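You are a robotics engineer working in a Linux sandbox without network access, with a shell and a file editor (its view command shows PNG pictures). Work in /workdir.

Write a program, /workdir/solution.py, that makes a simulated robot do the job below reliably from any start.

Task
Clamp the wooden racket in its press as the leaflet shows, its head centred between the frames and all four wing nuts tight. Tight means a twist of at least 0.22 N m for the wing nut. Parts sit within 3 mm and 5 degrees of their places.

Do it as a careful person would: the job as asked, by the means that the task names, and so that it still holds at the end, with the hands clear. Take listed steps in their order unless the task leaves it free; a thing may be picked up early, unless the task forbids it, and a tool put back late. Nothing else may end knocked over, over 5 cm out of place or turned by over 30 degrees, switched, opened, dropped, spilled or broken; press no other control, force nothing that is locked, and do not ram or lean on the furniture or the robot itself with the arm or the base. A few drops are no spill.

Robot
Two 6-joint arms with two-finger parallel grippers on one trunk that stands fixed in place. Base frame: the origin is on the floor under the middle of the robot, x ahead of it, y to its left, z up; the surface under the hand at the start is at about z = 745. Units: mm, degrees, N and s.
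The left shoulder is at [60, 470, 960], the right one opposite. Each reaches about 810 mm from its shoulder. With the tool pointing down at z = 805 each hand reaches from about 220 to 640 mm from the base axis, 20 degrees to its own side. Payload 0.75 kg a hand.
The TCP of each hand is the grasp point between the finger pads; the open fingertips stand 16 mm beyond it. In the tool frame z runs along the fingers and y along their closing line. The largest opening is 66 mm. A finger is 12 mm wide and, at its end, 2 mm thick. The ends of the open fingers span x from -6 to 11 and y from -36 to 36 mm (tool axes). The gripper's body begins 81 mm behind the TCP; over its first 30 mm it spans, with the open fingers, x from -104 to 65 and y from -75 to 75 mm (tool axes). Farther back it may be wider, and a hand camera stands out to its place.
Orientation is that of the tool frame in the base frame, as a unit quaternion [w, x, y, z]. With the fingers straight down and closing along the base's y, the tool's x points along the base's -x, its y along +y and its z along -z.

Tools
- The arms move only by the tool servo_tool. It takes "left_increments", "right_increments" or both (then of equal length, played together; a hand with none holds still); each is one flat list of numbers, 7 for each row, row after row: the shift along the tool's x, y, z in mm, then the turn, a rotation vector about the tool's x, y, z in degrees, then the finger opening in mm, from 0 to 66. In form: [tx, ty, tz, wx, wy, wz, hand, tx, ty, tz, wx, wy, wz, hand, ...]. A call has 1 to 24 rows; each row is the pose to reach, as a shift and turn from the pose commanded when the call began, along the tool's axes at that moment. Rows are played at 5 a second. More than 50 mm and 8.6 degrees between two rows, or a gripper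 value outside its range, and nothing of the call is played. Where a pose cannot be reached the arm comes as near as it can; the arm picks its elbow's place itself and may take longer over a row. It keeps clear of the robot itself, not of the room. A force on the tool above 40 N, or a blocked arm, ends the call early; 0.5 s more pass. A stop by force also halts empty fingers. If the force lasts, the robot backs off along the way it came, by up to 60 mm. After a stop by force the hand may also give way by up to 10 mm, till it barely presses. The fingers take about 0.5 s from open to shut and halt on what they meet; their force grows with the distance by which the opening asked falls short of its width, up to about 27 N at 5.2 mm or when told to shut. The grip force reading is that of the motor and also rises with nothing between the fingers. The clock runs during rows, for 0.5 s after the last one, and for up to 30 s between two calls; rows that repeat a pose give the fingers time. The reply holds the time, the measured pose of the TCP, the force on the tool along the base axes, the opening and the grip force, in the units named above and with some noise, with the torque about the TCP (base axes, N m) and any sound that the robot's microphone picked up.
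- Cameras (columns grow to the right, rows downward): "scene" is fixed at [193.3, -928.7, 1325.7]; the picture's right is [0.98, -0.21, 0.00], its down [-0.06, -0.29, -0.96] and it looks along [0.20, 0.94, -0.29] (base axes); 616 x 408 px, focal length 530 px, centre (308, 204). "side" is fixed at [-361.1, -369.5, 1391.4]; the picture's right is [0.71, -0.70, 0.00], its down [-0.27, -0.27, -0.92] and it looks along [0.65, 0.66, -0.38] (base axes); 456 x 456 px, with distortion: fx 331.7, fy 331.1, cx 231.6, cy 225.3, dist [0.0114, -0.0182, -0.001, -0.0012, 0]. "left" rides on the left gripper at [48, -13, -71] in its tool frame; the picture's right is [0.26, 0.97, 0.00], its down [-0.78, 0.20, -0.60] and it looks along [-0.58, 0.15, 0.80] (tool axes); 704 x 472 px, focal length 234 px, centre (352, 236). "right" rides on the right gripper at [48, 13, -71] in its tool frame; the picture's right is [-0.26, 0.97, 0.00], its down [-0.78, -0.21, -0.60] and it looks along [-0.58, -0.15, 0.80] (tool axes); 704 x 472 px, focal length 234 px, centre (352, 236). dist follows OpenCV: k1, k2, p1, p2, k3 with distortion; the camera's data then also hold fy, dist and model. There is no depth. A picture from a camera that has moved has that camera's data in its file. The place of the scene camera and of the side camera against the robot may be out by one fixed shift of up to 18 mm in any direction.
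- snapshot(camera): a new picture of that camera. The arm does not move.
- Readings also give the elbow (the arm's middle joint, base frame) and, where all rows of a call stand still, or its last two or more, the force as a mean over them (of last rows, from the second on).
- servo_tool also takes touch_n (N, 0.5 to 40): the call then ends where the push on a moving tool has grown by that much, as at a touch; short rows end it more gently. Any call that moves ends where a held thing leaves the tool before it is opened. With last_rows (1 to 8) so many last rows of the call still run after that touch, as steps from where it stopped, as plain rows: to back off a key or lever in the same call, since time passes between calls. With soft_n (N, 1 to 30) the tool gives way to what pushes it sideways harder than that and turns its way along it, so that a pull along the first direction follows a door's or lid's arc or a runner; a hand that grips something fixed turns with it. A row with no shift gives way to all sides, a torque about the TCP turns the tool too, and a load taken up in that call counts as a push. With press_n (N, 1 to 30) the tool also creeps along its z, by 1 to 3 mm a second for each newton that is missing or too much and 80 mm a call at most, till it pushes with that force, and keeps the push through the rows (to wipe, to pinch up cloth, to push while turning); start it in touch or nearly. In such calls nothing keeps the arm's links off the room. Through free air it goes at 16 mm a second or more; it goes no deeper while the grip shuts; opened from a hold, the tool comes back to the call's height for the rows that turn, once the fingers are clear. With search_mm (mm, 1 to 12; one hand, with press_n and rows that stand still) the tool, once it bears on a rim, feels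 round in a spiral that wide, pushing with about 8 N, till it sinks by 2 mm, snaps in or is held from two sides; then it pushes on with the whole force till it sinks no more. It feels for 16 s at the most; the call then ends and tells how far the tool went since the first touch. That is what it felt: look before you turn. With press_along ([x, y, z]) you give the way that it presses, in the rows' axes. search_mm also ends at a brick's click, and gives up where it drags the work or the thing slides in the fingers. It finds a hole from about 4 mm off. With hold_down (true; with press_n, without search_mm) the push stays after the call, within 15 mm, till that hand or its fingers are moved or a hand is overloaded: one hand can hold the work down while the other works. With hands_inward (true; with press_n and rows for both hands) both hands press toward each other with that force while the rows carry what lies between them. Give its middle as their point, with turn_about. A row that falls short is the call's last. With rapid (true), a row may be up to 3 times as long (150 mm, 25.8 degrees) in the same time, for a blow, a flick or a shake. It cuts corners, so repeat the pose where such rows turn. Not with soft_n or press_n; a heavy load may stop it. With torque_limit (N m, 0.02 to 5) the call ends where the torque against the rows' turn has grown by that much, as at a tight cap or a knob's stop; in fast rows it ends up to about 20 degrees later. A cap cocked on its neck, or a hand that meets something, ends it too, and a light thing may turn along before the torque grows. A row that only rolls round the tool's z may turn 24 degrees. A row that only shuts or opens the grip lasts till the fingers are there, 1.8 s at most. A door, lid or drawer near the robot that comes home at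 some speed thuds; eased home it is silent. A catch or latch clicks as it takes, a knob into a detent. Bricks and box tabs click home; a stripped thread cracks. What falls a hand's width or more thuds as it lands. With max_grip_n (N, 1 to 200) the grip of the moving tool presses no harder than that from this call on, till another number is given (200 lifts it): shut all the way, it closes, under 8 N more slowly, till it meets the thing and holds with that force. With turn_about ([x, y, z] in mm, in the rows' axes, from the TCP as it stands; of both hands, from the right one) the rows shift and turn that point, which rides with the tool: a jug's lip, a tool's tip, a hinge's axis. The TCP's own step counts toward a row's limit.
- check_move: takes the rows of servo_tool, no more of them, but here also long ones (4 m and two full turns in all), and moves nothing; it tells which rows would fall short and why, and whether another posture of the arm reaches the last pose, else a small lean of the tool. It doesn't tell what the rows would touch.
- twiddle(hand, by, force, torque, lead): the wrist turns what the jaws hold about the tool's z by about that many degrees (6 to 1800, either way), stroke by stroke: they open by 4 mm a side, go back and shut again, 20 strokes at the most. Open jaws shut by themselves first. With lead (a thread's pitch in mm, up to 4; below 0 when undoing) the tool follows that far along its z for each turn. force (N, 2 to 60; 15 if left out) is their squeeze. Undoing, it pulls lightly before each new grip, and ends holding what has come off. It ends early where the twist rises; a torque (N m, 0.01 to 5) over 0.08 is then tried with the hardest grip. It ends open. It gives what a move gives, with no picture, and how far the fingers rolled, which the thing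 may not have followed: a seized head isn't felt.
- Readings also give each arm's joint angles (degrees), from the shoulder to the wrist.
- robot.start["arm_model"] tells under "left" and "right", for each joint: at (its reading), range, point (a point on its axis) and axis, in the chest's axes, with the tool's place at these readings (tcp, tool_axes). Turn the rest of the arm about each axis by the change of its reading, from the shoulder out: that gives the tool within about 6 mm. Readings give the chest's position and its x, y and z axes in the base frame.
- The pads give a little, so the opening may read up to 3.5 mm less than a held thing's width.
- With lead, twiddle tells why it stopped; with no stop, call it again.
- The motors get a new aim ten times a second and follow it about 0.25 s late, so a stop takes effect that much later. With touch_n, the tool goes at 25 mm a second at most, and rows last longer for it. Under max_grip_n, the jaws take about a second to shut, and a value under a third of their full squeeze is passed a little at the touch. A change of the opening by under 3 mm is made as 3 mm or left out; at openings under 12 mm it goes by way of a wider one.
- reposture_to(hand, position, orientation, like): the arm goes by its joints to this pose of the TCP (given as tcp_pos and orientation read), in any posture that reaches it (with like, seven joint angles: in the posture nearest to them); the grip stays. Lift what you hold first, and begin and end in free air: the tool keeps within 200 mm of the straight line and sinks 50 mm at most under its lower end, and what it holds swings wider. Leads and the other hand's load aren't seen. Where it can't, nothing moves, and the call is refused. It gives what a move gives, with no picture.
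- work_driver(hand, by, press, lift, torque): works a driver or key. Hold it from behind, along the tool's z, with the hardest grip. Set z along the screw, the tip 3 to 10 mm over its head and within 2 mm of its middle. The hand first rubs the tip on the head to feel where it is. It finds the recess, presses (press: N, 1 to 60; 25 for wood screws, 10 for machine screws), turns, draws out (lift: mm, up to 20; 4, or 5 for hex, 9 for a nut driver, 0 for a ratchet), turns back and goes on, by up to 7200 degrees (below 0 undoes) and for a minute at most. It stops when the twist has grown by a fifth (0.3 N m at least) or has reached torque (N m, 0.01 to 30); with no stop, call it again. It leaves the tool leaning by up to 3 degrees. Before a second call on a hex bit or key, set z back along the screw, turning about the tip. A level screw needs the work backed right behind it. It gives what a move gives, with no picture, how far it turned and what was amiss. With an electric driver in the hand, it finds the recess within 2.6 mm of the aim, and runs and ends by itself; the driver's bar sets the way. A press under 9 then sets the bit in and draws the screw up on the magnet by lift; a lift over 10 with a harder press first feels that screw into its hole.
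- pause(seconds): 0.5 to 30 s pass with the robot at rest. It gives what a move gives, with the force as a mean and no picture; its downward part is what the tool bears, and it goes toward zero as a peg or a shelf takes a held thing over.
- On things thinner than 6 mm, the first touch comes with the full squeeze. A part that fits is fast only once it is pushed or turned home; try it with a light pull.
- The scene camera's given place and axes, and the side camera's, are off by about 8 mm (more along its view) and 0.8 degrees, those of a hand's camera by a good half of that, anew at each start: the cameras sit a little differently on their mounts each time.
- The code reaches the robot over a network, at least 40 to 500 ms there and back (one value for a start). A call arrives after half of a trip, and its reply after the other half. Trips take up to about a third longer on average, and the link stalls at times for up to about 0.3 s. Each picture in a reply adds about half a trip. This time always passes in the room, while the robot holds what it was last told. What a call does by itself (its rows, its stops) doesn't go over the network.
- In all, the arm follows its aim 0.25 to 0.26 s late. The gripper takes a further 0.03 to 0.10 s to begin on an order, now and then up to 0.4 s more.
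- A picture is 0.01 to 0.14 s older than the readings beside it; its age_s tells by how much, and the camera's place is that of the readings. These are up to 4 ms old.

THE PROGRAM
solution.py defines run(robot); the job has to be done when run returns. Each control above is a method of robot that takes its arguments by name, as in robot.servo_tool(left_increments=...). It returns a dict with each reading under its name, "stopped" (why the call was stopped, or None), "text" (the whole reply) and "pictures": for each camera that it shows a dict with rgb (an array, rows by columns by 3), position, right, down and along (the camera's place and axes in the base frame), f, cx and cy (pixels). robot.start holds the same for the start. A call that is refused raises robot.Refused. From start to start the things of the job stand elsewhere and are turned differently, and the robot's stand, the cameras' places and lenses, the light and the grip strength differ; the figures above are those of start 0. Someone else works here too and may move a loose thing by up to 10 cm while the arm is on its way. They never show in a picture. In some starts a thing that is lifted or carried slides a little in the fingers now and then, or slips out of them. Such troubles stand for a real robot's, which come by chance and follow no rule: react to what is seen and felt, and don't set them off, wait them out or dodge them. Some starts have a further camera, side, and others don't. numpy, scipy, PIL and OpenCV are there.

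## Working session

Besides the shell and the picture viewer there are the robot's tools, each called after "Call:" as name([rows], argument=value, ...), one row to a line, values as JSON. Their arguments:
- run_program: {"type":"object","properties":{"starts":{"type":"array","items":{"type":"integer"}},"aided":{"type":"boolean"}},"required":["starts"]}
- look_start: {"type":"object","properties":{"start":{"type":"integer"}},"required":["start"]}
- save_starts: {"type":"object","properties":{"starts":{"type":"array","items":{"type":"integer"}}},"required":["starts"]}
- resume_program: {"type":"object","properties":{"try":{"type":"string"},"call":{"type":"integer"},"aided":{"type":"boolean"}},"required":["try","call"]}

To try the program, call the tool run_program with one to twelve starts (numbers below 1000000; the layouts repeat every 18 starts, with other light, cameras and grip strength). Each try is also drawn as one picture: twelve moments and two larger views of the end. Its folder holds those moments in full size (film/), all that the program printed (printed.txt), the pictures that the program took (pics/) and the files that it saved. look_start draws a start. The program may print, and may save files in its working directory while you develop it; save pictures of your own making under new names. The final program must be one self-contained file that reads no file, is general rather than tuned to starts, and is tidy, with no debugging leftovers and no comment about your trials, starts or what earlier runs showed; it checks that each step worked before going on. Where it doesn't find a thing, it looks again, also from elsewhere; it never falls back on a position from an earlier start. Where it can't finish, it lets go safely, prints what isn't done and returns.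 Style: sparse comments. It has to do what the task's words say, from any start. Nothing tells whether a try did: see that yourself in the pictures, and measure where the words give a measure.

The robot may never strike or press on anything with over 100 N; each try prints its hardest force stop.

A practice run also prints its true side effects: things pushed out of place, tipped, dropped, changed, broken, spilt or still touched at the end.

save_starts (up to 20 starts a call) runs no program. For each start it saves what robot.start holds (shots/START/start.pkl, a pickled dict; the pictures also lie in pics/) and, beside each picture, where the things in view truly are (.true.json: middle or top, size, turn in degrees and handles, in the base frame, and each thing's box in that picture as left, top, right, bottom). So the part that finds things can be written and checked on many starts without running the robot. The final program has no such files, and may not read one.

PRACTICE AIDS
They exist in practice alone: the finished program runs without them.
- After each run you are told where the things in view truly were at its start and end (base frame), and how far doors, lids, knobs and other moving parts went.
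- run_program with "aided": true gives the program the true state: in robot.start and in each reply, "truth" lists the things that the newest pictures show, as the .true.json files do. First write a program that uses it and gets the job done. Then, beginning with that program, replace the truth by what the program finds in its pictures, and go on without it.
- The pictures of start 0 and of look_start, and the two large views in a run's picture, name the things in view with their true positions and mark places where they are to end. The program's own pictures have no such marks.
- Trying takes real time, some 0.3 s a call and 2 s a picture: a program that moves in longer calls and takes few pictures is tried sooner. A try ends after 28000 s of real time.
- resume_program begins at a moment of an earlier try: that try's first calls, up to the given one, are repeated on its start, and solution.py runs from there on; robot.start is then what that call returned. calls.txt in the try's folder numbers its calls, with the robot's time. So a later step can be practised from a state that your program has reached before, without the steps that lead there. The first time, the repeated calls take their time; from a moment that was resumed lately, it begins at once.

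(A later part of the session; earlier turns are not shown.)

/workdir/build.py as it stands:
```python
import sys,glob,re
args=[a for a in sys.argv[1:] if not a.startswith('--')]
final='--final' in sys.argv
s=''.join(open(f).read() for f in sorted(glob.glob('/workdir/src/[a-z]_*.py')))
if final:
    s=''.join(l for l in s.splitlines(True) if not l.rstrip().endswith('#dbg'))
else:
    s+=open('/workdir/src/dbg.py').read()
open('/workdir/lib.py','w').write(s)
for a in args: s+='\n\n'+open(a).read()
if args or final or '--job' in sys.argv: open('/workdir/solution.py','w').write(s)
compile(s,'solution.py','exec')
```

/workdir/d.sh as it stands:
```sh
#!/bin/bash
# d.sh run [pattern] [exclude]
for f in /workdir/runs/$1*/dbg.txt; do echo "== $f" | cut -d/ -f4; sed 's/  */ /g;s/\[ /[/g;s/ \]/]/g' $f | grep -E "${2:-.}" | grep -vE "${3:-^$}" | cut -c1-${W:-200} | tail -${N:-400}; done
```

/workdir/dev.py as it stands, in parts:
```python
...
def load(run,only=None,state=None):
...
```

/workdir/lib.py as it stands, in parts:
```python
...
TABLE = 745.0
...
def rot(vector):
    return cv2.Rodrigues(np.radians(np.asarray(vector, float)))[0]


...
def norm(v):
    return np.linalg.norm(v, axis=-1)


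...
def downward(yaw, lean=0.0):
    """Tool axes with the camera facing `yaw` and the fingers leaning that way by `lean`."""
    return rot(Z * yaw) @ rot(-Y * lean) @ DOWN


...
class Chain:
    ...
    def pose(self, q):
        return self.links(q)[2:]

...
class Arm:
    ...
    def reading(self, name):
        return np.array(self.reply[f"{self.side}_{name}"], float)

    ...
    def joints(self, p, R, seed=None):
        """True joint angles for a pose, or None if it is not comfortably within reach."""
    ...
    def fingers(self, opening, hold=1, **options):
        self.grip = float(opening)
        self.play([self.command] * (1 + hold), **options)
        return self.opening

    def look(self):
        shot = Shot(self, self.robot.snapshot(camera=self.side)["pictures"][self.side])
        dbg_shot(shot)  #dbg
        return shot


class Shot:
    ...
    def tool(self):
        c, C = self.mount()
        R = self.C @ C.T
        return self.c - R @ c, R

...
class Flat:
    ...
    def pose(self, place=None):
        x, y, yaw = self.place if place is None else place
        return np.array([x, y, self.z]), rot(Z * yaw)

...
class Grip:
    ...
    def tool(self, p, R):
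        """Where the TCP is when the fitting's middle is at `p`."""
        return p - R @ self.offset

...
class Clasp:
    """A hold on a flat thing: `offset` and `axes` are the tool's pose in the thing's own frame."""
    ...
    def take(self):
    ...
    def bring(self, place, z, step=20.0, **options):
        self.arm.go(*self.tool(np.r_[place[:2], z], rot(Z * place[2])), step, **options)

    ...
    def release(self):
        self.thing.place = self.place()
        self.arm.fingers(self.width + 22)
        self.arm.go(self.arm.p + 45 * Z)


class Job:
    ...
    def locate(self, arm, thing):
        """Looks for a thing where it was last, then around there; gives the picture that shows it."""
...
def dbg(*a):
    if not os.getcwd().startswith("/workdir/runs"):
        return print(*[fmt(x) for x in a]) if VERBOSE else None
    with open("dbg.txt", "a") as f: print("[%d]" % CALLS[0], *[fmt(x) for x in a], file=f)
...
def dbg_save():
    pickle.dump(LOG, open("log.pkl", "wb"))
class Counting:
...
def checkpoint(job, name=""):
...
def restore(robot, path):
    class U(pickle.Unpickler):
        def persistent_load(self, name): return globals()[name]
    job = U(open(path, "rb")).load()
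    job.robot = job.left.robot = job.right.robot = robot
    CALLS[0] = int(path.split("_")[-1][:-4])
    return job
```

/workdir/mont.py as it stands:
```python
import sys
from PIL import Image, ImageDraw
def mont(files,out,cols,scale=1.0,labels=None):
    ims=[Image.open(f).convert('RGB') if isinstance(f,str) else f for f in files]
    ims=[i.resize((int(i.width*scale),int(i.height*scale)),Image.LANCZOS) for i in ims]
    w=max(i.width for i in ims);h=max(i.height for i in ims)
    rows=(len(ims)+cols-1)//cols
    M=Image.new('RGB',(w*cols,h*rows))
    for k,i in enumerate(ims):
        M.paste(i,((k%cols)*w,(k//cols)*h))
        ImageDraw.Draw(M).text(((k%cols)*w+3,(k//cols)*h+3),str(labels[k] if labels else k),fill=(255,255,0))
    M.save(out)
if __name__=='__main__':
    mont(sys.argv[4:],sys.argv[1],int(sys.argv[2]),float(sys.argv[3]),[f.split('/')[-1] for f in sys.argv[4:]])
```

```bash
cd /workdir; N=12 ./d.sh 016_start1 . 'candid|teach|File|~~|return|held'; N=42 ./d.sh 016_start4 . 'candid|teach|track|held|scan';  N=22 ./d.sh 016_start6 . 'candid|teach|track|held|scan'; ./d.sh 016 'TROUBLE|onto|staged' | head -50
```

```text
016_start1
[225] track Frame [522.03 161.32 0.84] [-0.12 0.64 -0.09] 0.99 [0.13 0.15 0.1]
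[225] seated spacer 3 [-0.26 0.08 0.] 0.51
[225] CHECKPOINT spacers clock 404.10 cpu 24.88
[228] track Frame [522. 161.51 0.48] [-0.04 0.18 -0.36] 0.93 [0.08 0.09 0.06]
[230] track Racket [369.05 481.02 0.69] [1.05 1.02 -0.15] 0.81 [0.09 0.22 0.28]
[232] track Racket [369.23 481.27 -0.64] [0.18 0.25 -1.34] 0.53 [0.11 0.2 0.31]
[232] Traceback (most recent call last):
 job.lay_racket(); job.centre_racket(); checkpoint(job,'racket')
 clasp = self.shaft_clasp()
 raise Trouble("the racket is out of reach")
<run_path>.Trouble: the racket is out of reach
[232] CHECKPOINT fail clock 415.70 cpu 25.18
016_start4
[169] seated spacer 1 [0. 0.22 0.] 0.66
[178] close spacer [296.84 -197.19 758.75] [0.13 0.01 0.] 0.00 0.76 grip right 45.00 0
[182] shut [-0.01 -0.56 -0.06] 16.50
[184] restage spacer [260. 30. 750.55] [0. 0. 8.]
[192] staged [-1.42 0.58 -0.8] 0.00 0.57
[197] close spacer [256.71 33.61 749.75] [-1.87 3.04 0.] 0.00 0.89 grip left 270.00 12
[201] close spacer [257.6 32.99 749.75] [0.89 -0.62 0.] 0.00 0.80 grip left 210.00 12
[205] shut [-0.1 0.38 0.77] 16.50
[217] onto spacer 2 [0. 0. 0.] [-0.04 -0.74 5.43] [0.25 -0.47 -0.29]
[222] onto spacer 2 [0. 0. 0.] [-0.29 0.43 3.91] [-1.2 0.86 -9.32]
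[226] seated spacer 2 [0.01 0.64 0.] 0.64
[239] close spacer [327.08 -119.23 771.55] [-6.65 -0.08 0.] 42.00 0.42 grip right 26.00 0
[241] close spacer [325.94 -118.22 771.55] [-1.14 1. 0.] 42.00 0.54 grip right 8.00 0
[245] close spacer [329.4 -119.37 771.55] [3.46 -1.15 0.] 42.00 0.28 grip right 116.00 0
[245] TROUBLE slip_on the spacer is no longer there
[252] close spacer [286.8 -79.06 758.75] [0.42 0.37 0.] 0.00 0.82 grip left 285.00 6
[256] shut [-0.1 -0.75 0.24] 16.80
[264] onto spacer 3 [0. 0. 0.] [-0.45 0.16 3.71] [0.01 -0.27 -3.]
[273] onto spacer 3 [0. 0. 0.] [0.51 -0.47 4.13] [1.68 -1.41 -1.97]
[278] onto spacer 3 [0. 0. 0.] [-0.14 -0.06 3.54] [0.53 -1.09 -2.77]
[283] onto spacer 3 [2.2 0. 0.] [0.69 -0.27 4.59] [1.76 -1.7 -1.11]
[286] onto spacer 3 [1.1 1.91 0.] [-0.2 0.64 3.15] [1.78 -1.79 -1.23]
[289] onto spacer 3 [-1.1 1.91 0.] [-0.33 0.23 2.23] [2.16 -1.5 -1.15]
[294] onto spacer 3 [-2.2 0. 0.] [0.11 -0.31 3.16] [0.96 -0.65 -6.86]
[298] seated spacer 3 [-0.27 1.16 0.] 0.57
[298] CHECKPOINT spacers clock 525.50 cpu 23.85
[310] clasp racket [0.73 0.45 0.43] 6.50 [0.92 -0.12 -0.18]
[323] racket [-0.69 3.51 -0.26] [-0.52 3. -0.37]
[328] clasp racket [0.61 -0.65 0.44] 6.80 [-0.45 0.59 0.05]
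[329] slide [-0.3 -0.83 0.22]
[330] slide [0.4 0.18 0.04]
[338] racket [-0.98 -3.3 0.17] [-0.92 -0.4 0.25]
[343] clasp racket [-0.36 0. -0.7] 6.80 [-0.24 0.34 -0.09]
[344] slide [0.47 0.06 0.07]
[352] racket [0.06 0.65 -0.45] [-0.51 0.39 -0.36]
[352] CHECKPOINT racket clock 629.20 cpu 24.61
[365] clasp top frame [0.18 0.33 -2.04] 25.50 [-0.04 0.07 -0.02]
[372] top over [-0.36 0.25 0.1]
[373] top (0 0 0) 8.27 [0.07 0.04 -0.41]
[375] top down 1.89 [0.08 0.05 -0.64]
[382] top on [-0.24 0.06 0.04]
[382] CHECKPOINT top clock 683.50 cpu 25.26
016_start6
[145] onto spacer 3 [0. 0. 0.] [-0.11 -0.23 3.15] [0.33 -0.15 -7.62]
[149] seated spacer 3 [-0.49 0.48 0.] 0.57
[149] CHECKPOINT spacers clock 266.90 cpu 14.25
[161] clasp racket [-0.65 0.87 -0.48] 6.70 [-1.55 -0.13 0.17]
[174] racket [-4.91 2.91 -0.48] [-2.71 2.45 0.5]
[180] clasp racket [0.36 0.82 -0.54] 6.90 [0.12 0.15 0.1]
[181] slide [0.29 -0.17 0.09]
[189] racket [1.11 -1.8 -0.4] [-1.05 0.1 -0.26]
[197] clasp racket [0.51 -0.48 -0.31] 6.90 [-0.11 0.43 0.27]
[198] slide [0.05 1.07 0.13]
[199] slide [-0.55 -1.86 0.29]
[200] slide [0.9 0.43 -0.19]
[201] slide [1.08 -0.6 -0.58]
[202] slide [-0.26 -0.43 -0.02]
[210] racket [-0.28 -0.32 0.01] [-1.68 -0.61 -0.02]
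[210] CHECKPOINT racket clock 381.10 cpu 15.22
[218] clasp top frame [0.05 -0.26 -0.22] 25.60 [-0.2 0.67 -0.04]
[225] top over [-0.71 0.28 -0.11]
[226] top (0 0 0) 8.19 [0.07 0.12 0.64]
[228] top down 1.49 [0.03 0.1 0.71]
[235] top on [0.12 1.09 0.13]
[235] CHECKPOINT top clock 426.20 cpu 15.91
016_start1
[62] staged [0.09 -0.35 -0.8] 0.00 0.59
[81] onto spacer 0 [0. 0. 0.] [-0.47 0.02 2.99] [-0.63 0.38 -8.77]
[104] staged [0.75 0.64 -0.8] 0.00 0.67
[121] onto spacer 1 [0. 0. 0.] [-0.24 0.24 3.87] [0.08 -0.79 -7.86]
[150] staged [0.18 -0.67 -0.8] 0.00 0.62
[171] onto spacer 2 [0. 0. 0.] [-0.82 1.09 0.81] [0.2 -0.04 -7.98]
[204] staged [-0.09 -0.35 -0.8] 0.00 0.65
[221] onto spacer 3 [0. 0. 0.] [0.51 0.11 3.46] [-1.01 1.01 -9.66]
016_start4
[49] TROUBLE slip_on the spacer is no longer there
[70] staged [0.16 1.87 -0.8] 0.00 0.72
[88] onto spacer 0 [0. 0. 0.] [-0.39 0.34 4.81] [0.4 -0.08 -2.1]
[93] onto spacer 0 [0. 0. 0.] [-0.07 -0.11 2.11] [0.22 -0.22 -1.89]
[98] onto spacer 0 [0. 0. 0.] [-0.52 -0.37 1.51] [0.49 -0.28 -1.79]
[103] onto spacer 0 [2.2 0. 0.] [0.09 0.17 4.02] [2.19 -0.35 -0.37]
[110] onto spacer 0 [1.1 1.91 0.] [0.23 -0.76 3.01] [2.14 -1.17 -0.48]
[113] onto spacer 0 [-1.1 1.91 0.] [0.74 -0.04 4.1] [0.84 -1.46 -2.31]
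[122] onto spacer 0 [-2.2 0. 0.] [0.9 -0.24 4.29] [0.18 -0.07 -6.64]
[147] staged [0.64 2.1 -0.8] 0.00 0.71
[165] onto spacer 1 [0. 0. 0.] [-0.45 0.26 3.97] [-1.21 0.66 -8.66]
[192] staged [-1.42 0.58 -0.8] 0.00 0.57
[217] onto spacer 2 [0. 0. 0.] [-0.04 -0.74 5.43] [0.25 -0.47 -0.29]
[222] onto spacer 2 [0. 0. 0.] [-0.29 0.43 3.91] [-1.2 0.86 -9.32]
[245] TROUBLE slip_on the spacer is no longer there
[264] onto spacer 3 [0. 0. 0.] [-0.45 0.16 3.71] [0.01 -0.27 -3.]
[273] onto spacer 3 [0. 0. 0.] [0.51 -0.47 4.13] [1.68 -1.41 -1.97]
[278] onto spacer 3 [0. 0. 0.] [-0.14 -0.06 3.54] [0.53 -1.09 -2.77]
[283] onto spacer 3 [2.2 0. 0.] [0.69 -0.27 4.59] [1.76 -1.7 -1.11]
[286] onto spacer 3 [1.1 1.91 0.] [-0.2 0.64 3.15] [1.78 -1.79 -1.23]
[289] onto spacer 3 [-1.1 1.91 0.] [-0.33 0.23 2.23] [2.16 -1.5 -1.15]
[294] onto spacer 3 [-2.2 0. 0.] [0.11 -0.31 3.16] [0.96 -0.65 -6.86]
016_start6
[59] onto spacer 0 [0. 0. 0.] [0.66 0.24 4.26] [-0.45 0.46 -10.83]
[85] onto spacer 1 [0. 0. 0.] [0.69 0.1 3.52] [0.79 0.16 -9.55]
[112] onto spacer 2 [0. 0. 0.] [0.73 -0.88 2.89] [1.51 -0.14 -6.47]
[140] onto spacer 3 [0. 0. 0.] [-0.15 -0.65 2.28] [0.65 -1.38 -3.65]
[145] onto spacer 3 [0. 0. 0.] [-0.11 -0.23 3.15] [0.33 -0.15 -7.62]
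```

View /workdir/runs/016_start6/film.png

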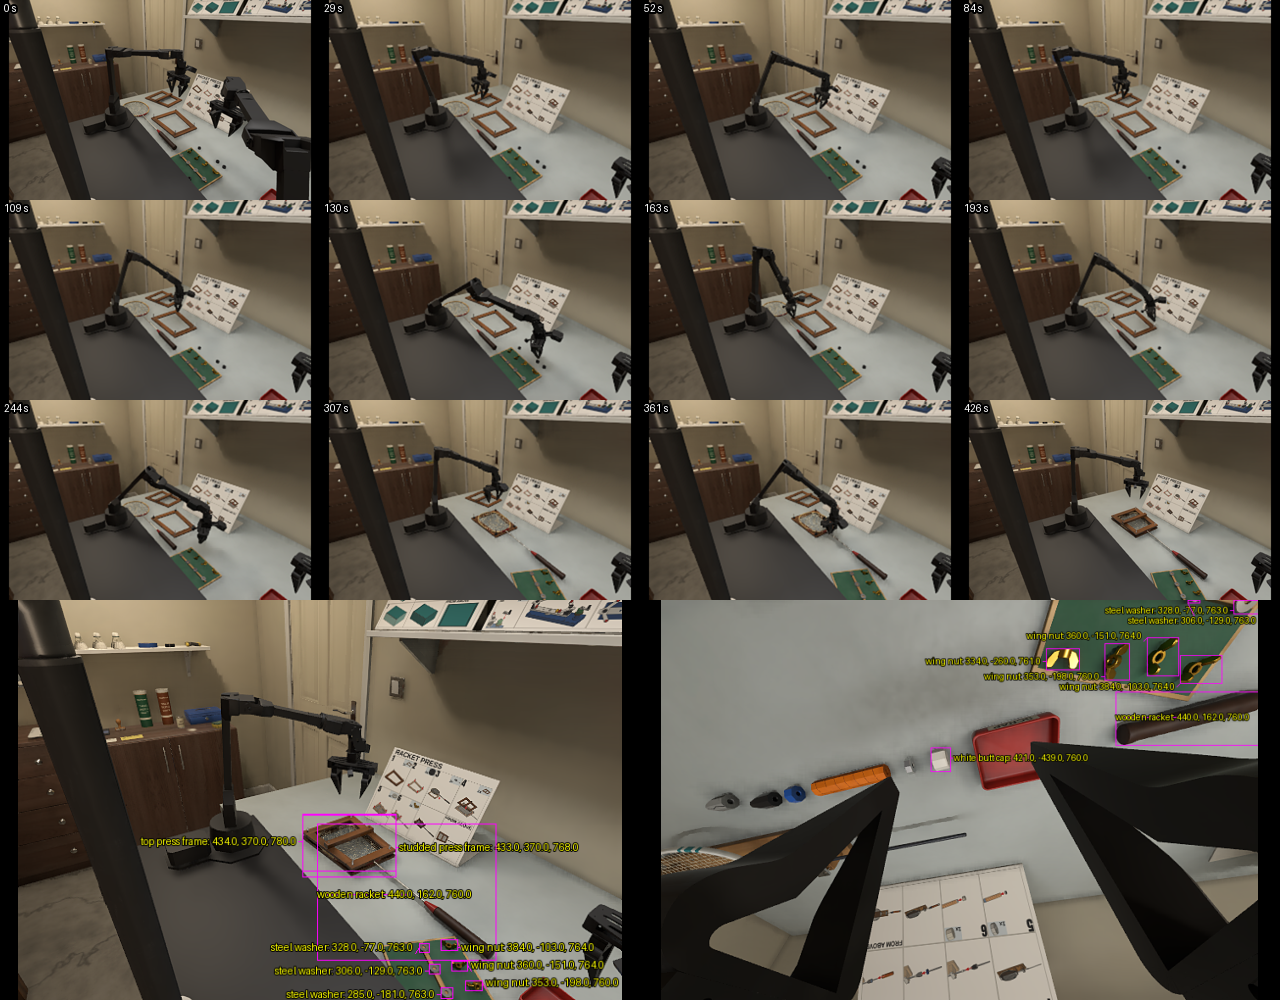

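```bash
cd /workdir && python3 - <<'E'
from dev import *
ims=[]
for r,ns in (('016_start6',None),('016_start4',None)):
    job,sh=load(r)
    ks=[k for k,s in sh.items() if 4<s.opening<9]; print(r,ks)
    for e in job.log:
        if e['kind']=='call' and ks[0]-7<e['n']<ks[0]+4: print(e['n'],e['p'],e['reply']['left_opening'],e['reply']['left_grasp_force'],e['reply']['left_force'],e['reply']['left_ft_torque'])
    ims.append(Image.fromarray(sh[ks[0]].raw))
mont(ims,'v/a.png',2,0.9)
E
```

```text
016_start6 [164]
158 [276.96 527.38 796.69] 28.8 0.0 [-0.1, 0.4, 1.5] [-0.03, 0.08, 0.01]
159 [276.49 526.81 776.38] 28.8 0.0 [1.7, -0.7, 1.5] [-0.02, 0.14, -0.05]
160 [275.22 527.77 764.85] 28.8 0.1 [0.0, 0.9, 2.4] [-0.03, 0.11, -0.06]
161 [274.85 527.63 764.88] 6.7 26.9 [-0.4, 0.3, 0.3] [0.04, -0.09, 0.03]
162 [275.   525.76 822.64] 6.7 26.7 [0.1, -1.0, -4.1] [0.06, -0.12, -0.04]
163 [419.9  206.44 823.03] 6.9 26.5 [-2.8, 2.3, -0.6] [-0.13, -0.05, 0.05]
165 [420.9  204.86 784.13] 6.9 27.3 [0.1, -0.6, 2.1] [0.09, 0.03, 0.04]
166 [422.52 205.26 773.92] 6.7 27.1 [0.6, -0.8, 4.5] [0.15, 0.1, 0.01]
167 [420.21 206.18 771.39] 28.7 0.1 [-0.5, 0.2, 0.7] [0.04, 0.02, 0.01]
016_start4 [313]
307 [334.64 373.51 796.04] 28.8 0.1 [0.2, -0.6, 0.8] [0.05, 0.07, -0.04]
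308 [334.58 372.93 776.34] 28.8 0.1 [1.5, -0.3, 1.7] [0.03, 0.15, -0.05]
309 [334.88 373.93 765.76] 28.8 0.1 [1.0, 0.4, 2.3] [-0.01, 0.08, -0.03]
310 [334.46 373.84 765.36] 6.5 33.2 [0.9, 0.3, 7.2] [0.11, 0.05, -0.11]
311 [332.84 374.29 823.88] 6.5 32.8 [0.1, 0.5, -5.1] [0.02, -0.09, 0.02]
312 [480.65  51.78 823.49] 6.5 32.6 [-5.0, 5.2, -0.9] [-0.01, -0.07, -0.01]
314 [481.58  51.74 779.92] 6.5 33.2 [-1.1, 0.0, -0.5] [0.12, 0.03, -0.03]
315 [481.87  50.4  773.52] 6.5 33.2 [-0.6, 0.6, 7.1] [0.2, 0.03, -0.02]
316 [481.57  50.3  773.72] 29.5 0.0 [-2.0, 1.9, -0.2] [-0.03, -0.11, -0.03]
```

View /workdir/v/a.png

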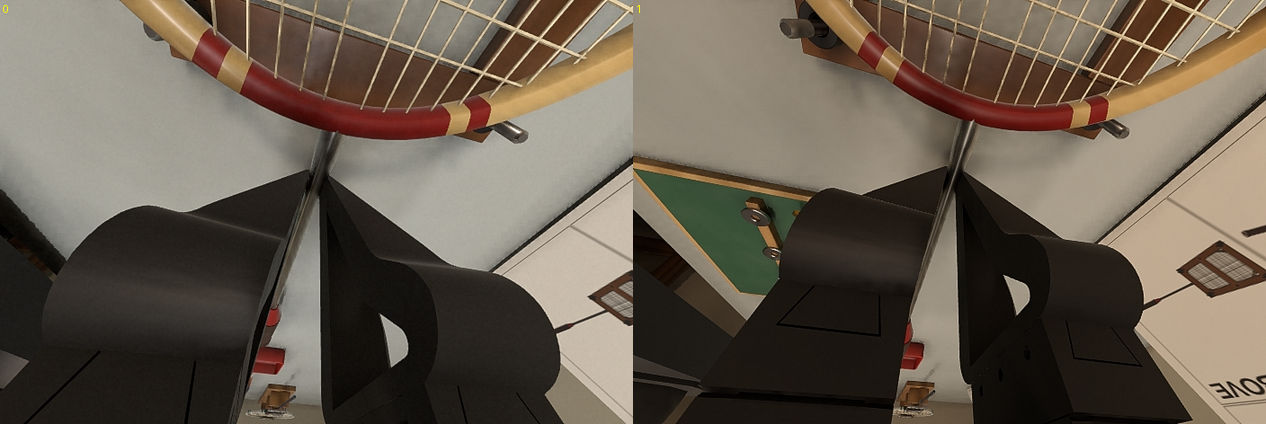

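```bash
cd /workdir
cat > e4.py <<'E'
def run(robot):
    robot=Counting(robot)
    try:
        job=restore(robot,'/workdir/runs/016_start6/state_149.pkl'); L=job.left; racket=job.bench.racket
        racket.place=job.bench.frame.place+[-150,320,0]; job.locate(L,racket)
        L.fingers(66,max_grip_n=18)
        for g in (300,270,215,195,175):
            c=Clasp(L,racket,np.array([0,-g,5.35]),downward(-90,0),7.0,5.5); c.take(); dbg(g,L.reading('grasp_force'))
            L.look(); c.bring(racket.place,TABLE+62,12,free=False); L.look(); L.fingers(0,20); L.look()
            c.bring(racket.place,TABLE+2,6,free=False); c.release()
        checkpoint(job,'x')
    finally: dbg_save()
E
python3 build.py e4.py; python3 - <<'E'
from dev import *
job,sh=load('016_start1',only=[-1]); L=job.left; b=job.bench
for pitch,roll in ((24,0),(30,0),(36,0),(24,14),(30,14),(36,14)):
    c=Clasp(L,b.racket,np.array([0,-200,5.35]),rot(-Y*roll)@downward(-90,pitch),7,4)
    print(pitch,roll,[ (L.joints(*c.tool(*t.pose())), norm(c.tool(*t.pose())[0]-200*c.tool(*t.pose())[1][:,2]-L.shoulder).round()) for t in (b.racket,b.frame)])
print(L.chain.low,L.chain.high)
E
```

```text
24 0 [(array([  18.6 ,   24.61,  126.35,   49.65,   31.56, -115.49]), np.float64(325.0)), (None, np.float64(629.0))]
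30 0 [(array([  15.22,   25.89,  127.48,   60.42,   34.67, -128.6 ]), np.float64(320.0)), (None, np.float64(616.0))]
36 0 [(array([  11.94,   27.76,  128.19,   68.59,   39.01, -139.29]), np.float64(317.0)), (None, np.float64(604.0))]
24 14 [(array([  21.6 ,   21.43,  136.  ,   86.1 ,   18.27, -154.29]), np.float64(281.0)), (None, np.float64(596.0))]
30 14 [(array([  17.59,   23.14,  136.74,   93.96,   25.41, -165.97]), np.float64(277.0)), (None, np.float64(583.0))]
36 14 [(None, np.float64(277.0)), (None, np.float64(573.0))]
[-175. -104.    2. -175. -105. -175.] [175.  70. 178. 175. 126. 175.]
```

Call:
resume_program(try="016_start6", call=149)

```text
start 6: the program crashed; ended at 282 s after 7 calls; force stops 0; side effects: none; picture: runs/017_start6/film.png
truly, at the start (base frame, mm): studded press frame middle [431.0, 370.0, 768.0], turned -90.0 degrees; wooden racket middle [281.0, 486.0, 756.0], turned -90.0 degrees; top press frame middle [571.0, 723.0, 759.0], turned -76.0 degrees; black spacer middle [420.0, -32.0, 750.0], turned -38.0 degrees; steel washer middle [276.0, 89.0, 763.0], turned 90.0 degrees; black spacer middle [408.0, 91.0, 750.0], turned -43.0 degrees; steel washer middle [276.0, 33.0, 763.0], turned 90.0 degrees; black spacer middle [223.0, -41.0, 759.0], turned 34.0 degrees; steel washer middle [276.0, -23.0, 763.0], turned 90.0 degrees; black spacer middle [421.0, -73.0, 750.0], turned 7.0 degrees; steel washer middle [276.0, -79.0, 763.0], turned 90.0 degrees; wing nut middle [334.0, 89.0, 764.0], turned -180.0 degrees; wing nut middle [334.0, 33.0, 764.0], turned -180.0 degrees; wing nut middle [346.0, -17.0, 761.0], turned -180.0 degrees; wing nut middle [352.0, -76.0, 761.0], turned 95.0 degrees; fittings board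 middle [276.0, 5.0, 753.0], turned -90.0 degrees
truly, at the end (base frame, mm): studded press frame middle [430.0, 371.0, 768.0], turned -90.0 degrees; wooden racket middle [281.0, 486.0, 756.0], turned -90.0 degrees; top press frame middle [571.0, 723.0, 759.0], turned -76.0 degrees; black spacer middle [332.0, 489.0, 760.0], turned -21.0 degrees; steel washer middle [277.0, 92.0, 763.0], turned 90.0 degrees; black spacer middle [353.0, 253.0, 760.0], turned -36.0 degrees; steel washer middle [276.0, 35.0, 763.0], turned 90.0 degrees; black spacer middle [528.0, 489.0, 760.0], turned -141.0 degrees; steel washer middle [276.0, -21.0, 763.0], turned 89.0 degrees; black spacer middle [507.0, 254.0, 760.0], turned 25.0 degrees; steel washer middle [276.0, -76.0, 763.0], turned 90.0 degrees; wing nut middle [335.0, 91.0, 764.0], turned 180.0 degrees; wing nut middle [334.0, 35.0, 764.0], turned 180.0 degrees; wing nut middle [346.0, -12.0, 760.0], turned -178.0 degrees; wing nut middle [351.0, -76.0, 761.0], turned 94.0 degrees; white butt cap middle [421.0, -439.0, 760.0], turned -90.0 degrees
Traceback (most recent call last):
  File "solution.py", line 1659, in run
    c=Clasp(L,racket,np.array([0,-g,5.35]),downward(-90,0),7.0,5.5); c.take(); dbg(g,L.reading('grasp_force'))
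                                                                     ~~~~~~^^
  File "solution.py", line 1179, in take
    arm.descend(p, R, 1.2, 1.2)
    ~~~~~~~~~~~^^^^^^^^^^^^^^^^
  File "solution.py", line 291, in descend
    self.go(p, R, 4, free=free)
    ~~~~~~~^^^^^^^^^^^^^^^^^^^^
  File "solution.py", line 283, in go
    stopped = self.move(p, R, step, **options)
  File "solution.py", line 280, in move
    return self.follow(self.line(np.asarray(p, float), self.R if R is None else R, step), **options)
                       ~~~~~~~~~^^^^^^^^^^^^^^^^^^^^^^^^^^^^^^^^^^^^^^^^^^^^^^^^^^^^^^^^
  File "solution.py", line 266, in line
    raise Trouble(f"the {self.side} hand cannot reach {np.round(p)}")
<run_path>.Trouble: the left hand cannot reach [273. 382. 766.]
```

```bash
cd /workdir && ls && wc -l src/*
```

```text
an0.py
an1.py
an10.py
an11.py
an12.py
an13.py
an2.py
an3.py
an4.py
an5.py
an6.py
an7.py
an8.py
an9.py
build.py
d.sh
dev.py
e1.py
e2.py
e3.py
e4.py
fit0.pkl
fit1.pkl
fit3.pkl
lib.py
mont.py
pics
plot.py
runs
shots
solution.py
src
start0
t1.py
t2.py
t3.py
t4.py
t5.py
t_off1.py
v
vis0.py
x0.py
  303 src/a_core.py
  417 src/b_shot.py
  173 src/c_parts.py
  106 src/d_survey.py
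   55 src/dbg.py
   85 src/e_bench.py
  121 src/f_hand.py
  389 src/j_job.py
 1649 total
```

```bash
cd /workdir && cat src/a_core.py
```

```text
"""Clamps a racket in its press: spacers, racket, top frame, washers, wing nuts."""
import copy

import cv2
import numpy as np
from scipy.ndimage import gaussian_filter1d
from scipy.spatial.transform import Rotation

cv2.setNumThreads(1)

X, Y, Z = np.eye(3)
DOWN = np.diag([-1.0, 1.0, -1.0])
TABLE = 745.0
TIP = 16.0
PAD_X = 3.5
WIDE = 66.0


class Trouble(Exception):
    """A step that did not work out."""


def rot(vector):
    return cv2.Rodrigues(np.radians(np.asarray(vector, float)))[0]


def vec(matrix):
    return Rotation.from_matrix(matrix).as_rotvec(degrees=True)


def norm(v):
    return np.linalg.norm(v, axis=-1)


def unit(v):
    v = np.asarray(v, float)
    return v / (norm(v)[..., None] + 1e-12)


def heading(degrees):
    return rot(Z * degrees)[:, 0]


def bearing(v):
    return np.degrees(np.arctan2(v[1], v[0]))


def wrap(degrees, period=360.0):
    return (degrees + period / 2) % period - period / 2


def flat(v):
    return np.asarray(v, float) * [1, 1, 0]


def downward(yaw, lean=0.0):
    """Tool axes with the camera facing `yaw` and the fingers leaning that way by `lean`."""
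    return rot(Z * yaw) @ rot(-Y * lean) @ DOWN


def refine(residuals, x, sigma, scale, rounds=4, centre=0.0):
    """Robust Gauss-Newton with a Gaussian prior; gives the estimate and its spread."""
    x, sigma = np.array(x, float), np.asarray(sigma, float)
    for _ in range(rounds):
        r = residuals(x)
        jac = np.stack([(residuals(x + d) - r) * 1e3 for d in np.eye(len(x)) * 1e-3], 1)
        weighted = jac / (1 + (r / scale) ** 2)[:, None]
        info = weighted.T @ jac + np.diag(sigma ** -2.0)
        x -= np.linalg.solve(info, weighted.T @ r + (x - centre) / sigma ** 2)
    return x, np.sqrt(np.diag(np.linalg.inv(info)))


class Chain:
    """Kinematics of one arm, from the model that the robot gives."""
    USED = [0, 1, 3, 4, 5, 6]

    def __init__(self, model, chest, chest_axes):
        self.home = np.array(model["at"])[self.USED]
        self.low, self.high = np.array(model["range"])[self.USED].T
        self.axes = unit(np.array(model["axis"])[self.USED] @ chest_axes)
        self.points = np.array(model["point"])[self.USED] @ chest_axes + chest
        self.tcp = np.array(model["tcp"]) @ chest_axes + chest
        self.tool = Rotation.from_matrix((np.array(model["tool_axes"]) @ chest_axes).T).as_matrix()

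    def moved(self, shift, turn):
        """The same arm with its base shifted, and turned about the shoulder."""
        other, pivot = copy.copy(self), self.points[1]
        other.points, other.tcp = ((p - pivot) @ turn.T + pivot + shift for p in (self.points, self.tcp))
        other.axes, other.tool = self.axes @ turn.T, turn @ self.tool
        return other

    def links(self, q):
        axes, points, turn, shift = [], [], np.eye(3), np.zeros(3)
        for axis, point, angle in zip(self.axes, self.points, q - self.home):
            axes.append(turn @ axis)
            points.append(turn @ point + shift)
            turn = turn @ rot(axis * angle)
            shift = points[-1] - turn @ point
        return np.array(axes), np.array(points), turn @ self.tcp + shift, turn @ self.tool

    def pose(self, q):
        return self.links(q)[2:]

    def jacobian(self, q):
        axes, points, p, _ = self.links(q)
        return np.vstack([np.radians(np.cross(axes, p - points)).T, axes.T])

    def solve(self, p, R, q):
        """Joint angles for a pose, from the seed `q`; None if it is out of reach."""
        for _ in range(30):
            axes, points, at, turn = self.links(q)
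            miss = np.r_[p - at, vec(R @ turn.T)]
            if norm(miss) < 0.01:
                return q
            jac = np.vstack([np.radians(np.cross(axes, at - points)).T, axes.T])
            step = np.linalg.solve(jac.T @ jac + 1e-3 * np.eye(6), jac.T @ miss)
            q = q + step * min(1.0, 25 / np.abs(step).max())
        return None

    def loads(self, q):
        """Rough gravity moment on each joint."""
        axes, points, p, R = self.links(q)
        masses = np.array([(points[1] + points[2]) / 2, (points[2] + points[4]) / 2, p - 110 * R[:, 2]])
        return np.array([np.cross(masses[first:] - point, -Z).sum(0) @ axis
                         for first, axis, point in zip((0, 0, 1, 2, 2, 2), axes, points)]) / 100


class Arm:
    """One arm in true coordinates. Its moves allow for its calibration, sag and joint friction.

    `errors` holds joint offsets, joint give under load, the camera's shift and turn, the base's shift and turn.
    """
    FRICTION = np.array([0.13, 0.22, 0.2, 0.12, 0.18, 0.15])
    LOADED_FRICTION = np.array([0, 0.06, 0.035, 0, 0, 0])
    SLIGHT = np.array([0.025, 0.035, 0.04, 0.07, 0.07, 0.25])

    def __init__(self, robot, side):
        start = robot.start
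        self.robot, self.side = robot, side
        self.chain = Chain(start["arm_model"][side], np.array(start["chest position"]), np.array(start["chest axes"]))
        self.reply = start
        self.correct(np.zeros(24))
        self.mounts = []
        self.cast = None
        self.grip = WIDE
        self.lag = np.r_[0, -0.11, -0.1, np.zeros(9), np.ones(6)]
        self.doubt = np.diag(np.r_[np.zeros(6), 0, 0.03, 0.06, 0.3, 0.3, 0, [0.05] * 6, [0.2] * 6] ** 2)
        self.resync()

    def correct(self, errors):
        self.errors = errors
        self.true = self.chain.moved(errors[18:21], rot(errors[21:24]))
        self.shoulder = self.true.points[1]
        self.read(self.reply)

    def read(self, reply):
        self.reply = reply
        w, x, y, z = self.reading("orientation")
        self.told = self.reading("tcp_pos"), Rotation.from_quat([x, y, z, w]).as_matrix()
        rough = self.reading("joint angles")[Chain.USED]
        exact = self.chain.solve(*self.told, rough)
        self.q = exact if exact is not None and np.abs(exact - rough).max() < 1 else rough
        self.p, self.R = self.true.pose(self.q + self.bend(self.q))

    def reading(self, name):
        return np.array(self.reply[f"{self.side}_{name}"], float)

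    @property
    def opening(self):
        return float(self.reading("opening"))

    @property
    def tip(self):
        return self.p + self.R @ [PAD_X, 0, TIP]

    def bend(self, q):
        return self.errors[:6] + self.errors[6:12] * self.chain.loads(q)

    def joints(self, p, R, seed=None):
        """True joint angles for a pose, or None if it is not comfortably within reach."""
        chain = self.true
        wrist = p - 200 * R[:, 2]
        if not 230 < norm(wrist - self.shoulder) < 596:
            return None
        if seed is None:
            seed = np.array([0.0, 35, 80, 0, 65, 0])
            seed[0] = chain.home[0] + wrap(bearing(wrist - self.shoulder)
                                           - bearing(chain.points[4] - self.shoulder)) * chain.axes[0][2]
            seed[5] = vec(chain.pose(seed)[1].T @ R)[2] * np.sign(chain.axes[5] @ chain.tool[:, 2])
        q = chain.solve(p, R, seed)
        if q is None or (q < chain.low + 8).any() or (q > chain.high - 8).any() or q[4] < 12:
            return None
        return q

    def reaches(self, p, R, above=40):
        """Whether it can work at a pose, with room to come from above and to turn the wrist."""
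        q = self.joints(p, R)
        return q is not None and abs(q[5]) < 150 and q[4] > 20 and self.joints(p + Z * above, R, q) is not None

    def play(self, commands, **options):
        """Sends rows of commanded joint angles, as increments of the tool's pose."""
        for first in range(0, len(commands), 24):
            before, origin = (self.q, self.command), self.chain.pose(self.command)
            batch = commands[first:first + 24]
            rows = []
            for command in batch:
                p, R = self.chain.pose(command)
                rows += [*(p - origin[0]) @ origin[1], *vec(origin[1].T @ R), self.grip]
            self.read(self.robot.servo_tool(**{f"{self.side}_increments": [float(v) for v in rows]}, **options))
            dbg_call(self, batch, before)  #dbg
            if self.reply["stopped"] or "press_n" in options or "soft_n" in options:
                self.resync()
                return self.reply["stopped"]
            self.command = batch[-1]
        return None

    def trailing(self, q, way):
        """How the terms of `lag` (sag, drift, friction) make each joint trail its command."""
        loads = self.chain.loads(q)
        return np.c_[np.diag(loads), np.eye(6), np.diag(way * (self.FRICTION + self.LOADED_FRICTION * np.abs(loads)))]

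    def resync(self):
        """Where the robot has set the command itself, it is only known to be near the arm."""
        self.command, self.pivot = self.q + self.trailing(self.q, 0) @ self.lag, self.told[0]
        self.doubt[:6], self.doubt[:, :6] = 0, 0
        self.doubt[:6, :6] = np.diag(np.array([2.5, 2.5, 4, 0.8, 0.6, 0.4]) ** 2)

    def follow(self, path, hold=1, free=True, **options):
        """Runs through true joint angles, leading each joint by its sag and friction."""
        commands, command, at, start, way = [], self.command, self.q, self.q, np.zeros(6)
        for true in path:
            q = true - self.bend(true)
            moving = np.abs(q - at) > self.SLIGHT
            way, at = np.where(moving, np.sign(q - at), way), np.where(moving, q, at)
            command = np.where(moving, q + self.trailing(q, way) @ self.lag, command)
            commands.append(command)
        stopped = self.play(commands + commands[-1:] * hold, **options)
        drift = np.r_[[0.12] * 3, [0.012] * 3, np.zeros(6), [0.012] * 6, [0.005] * 6]
        self.doubt += np.diag((drift * (1 + 0.08 * norm((self.q - start)[1:5]))) ** 2)
        if free and hold and not stopped and way.any():
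            self.learn(way)
        return stopped

    def learn(self, way):
        """Kalman update of the commanded pose and of `lag` from how far the joints trail."""
        lever = np.eye(6)
        lever[:3, 3:] = np.radians(np.cross(np.eye(3), self.told[0] - self.pivot)).T
        slip = np.linalg.solve(self.chain.jacobian(self.command), lever)
        trailing, moved = self.trailing(self.q, way), way != 0
        h = np.c_[-slip, trailing][moved]
        noise = np.array([0.12, 0.2, 0.3, 0.15, 0.25, 0.15])[moved]
        gain = self.doubt @ h.T @ np.linalg.inv(h @ self.doubt @ h.T + np.diag(noise ** 2))
        surprise = (self.command - self.q - trailing @ self.lag)[moved]
        dbg_learn(self, way, surprise)  #dbg
        change = gain @ surprise
        self.command, self.lag = self.command + slip @ change[:6], self.lag + change[6:]
        self.doubt = self.doubt - gain @ h @ self.doubt

    def line(self, p, R, step):
        """Joint angles along a straight line of the TCP; the wrist turns the way its joints allow."""
        here = self.q + self.bend(self.q)
        near = norm(vec(R @ self.R.T)) < 40
        goal = self.joints(p, R, here) if near else None
        goal = self.joints(p, R) if goal is None else goal
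        if goal is None:
            raise Trouble(f"the {self.side} hand cannot reach {np.round(p)}")
        turns = [self.true.pose(here + (goal - here) * t)[1] for t in np.linspace(0, 1, 9)]
        turn = max(norm(vec(a @ b.T)) for a, b in zip(turns, turns[1:])) * 8
        count = int(np.ceil(max(norm(p - self.p) / step, turn / 6.5, 1e-3)))
        shares = np.arange(1, count + 1) / count
        shares = np.r_[shares[0] * 0.4, shares[:-1], 1 - shares[0] * np.array([0.3, 0.1, 0])]
        path = []
        for t in shares:
            between = here + (goal - here) * t
            q = self.true.solve(self.p + (p - self.p) * t, self.true.pose(between)[1], between)
            path.append(between if q is None else q)
        return path

    def move(self, p, R=None, step=36.0, **options):
        return self.follow(self.line(np.asarray(p, float), self.R if R is None else R, step), **options)

    def go(self, p, R=None, step=36.0, **options):
        stopped = self.move(p, R, step, **options)
        if stopped:
            raise Trouble(f"the {self.side} arm was stopped: {stopped}")

    def descend(self, p, R, within=1.0, height=1.3, tries=3, free=True):
        """Comes down to a pose, again from a little above while it misses."""
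        for above in (11, 5, 5, 5, 5)[:tries]:
            self.go(p + Z * above, R)
            self.go(p, R, 4, free=free)
            if norm(flat(self.p - p)) < within and abs(self.p[2] - p[2]) < height:
                break

    def fingers(self, opening, hold=1, **options):
        self.grip = float(opening)
        self.play([self.command] * (1 + hold), **options)
        return self.opening

    def look(self):
        shot = Shot(self, self.robot.snapshot(camera=self.side)["pictures"][self.side])
        dbg_shot(shot)  #dbg
        return shot
```

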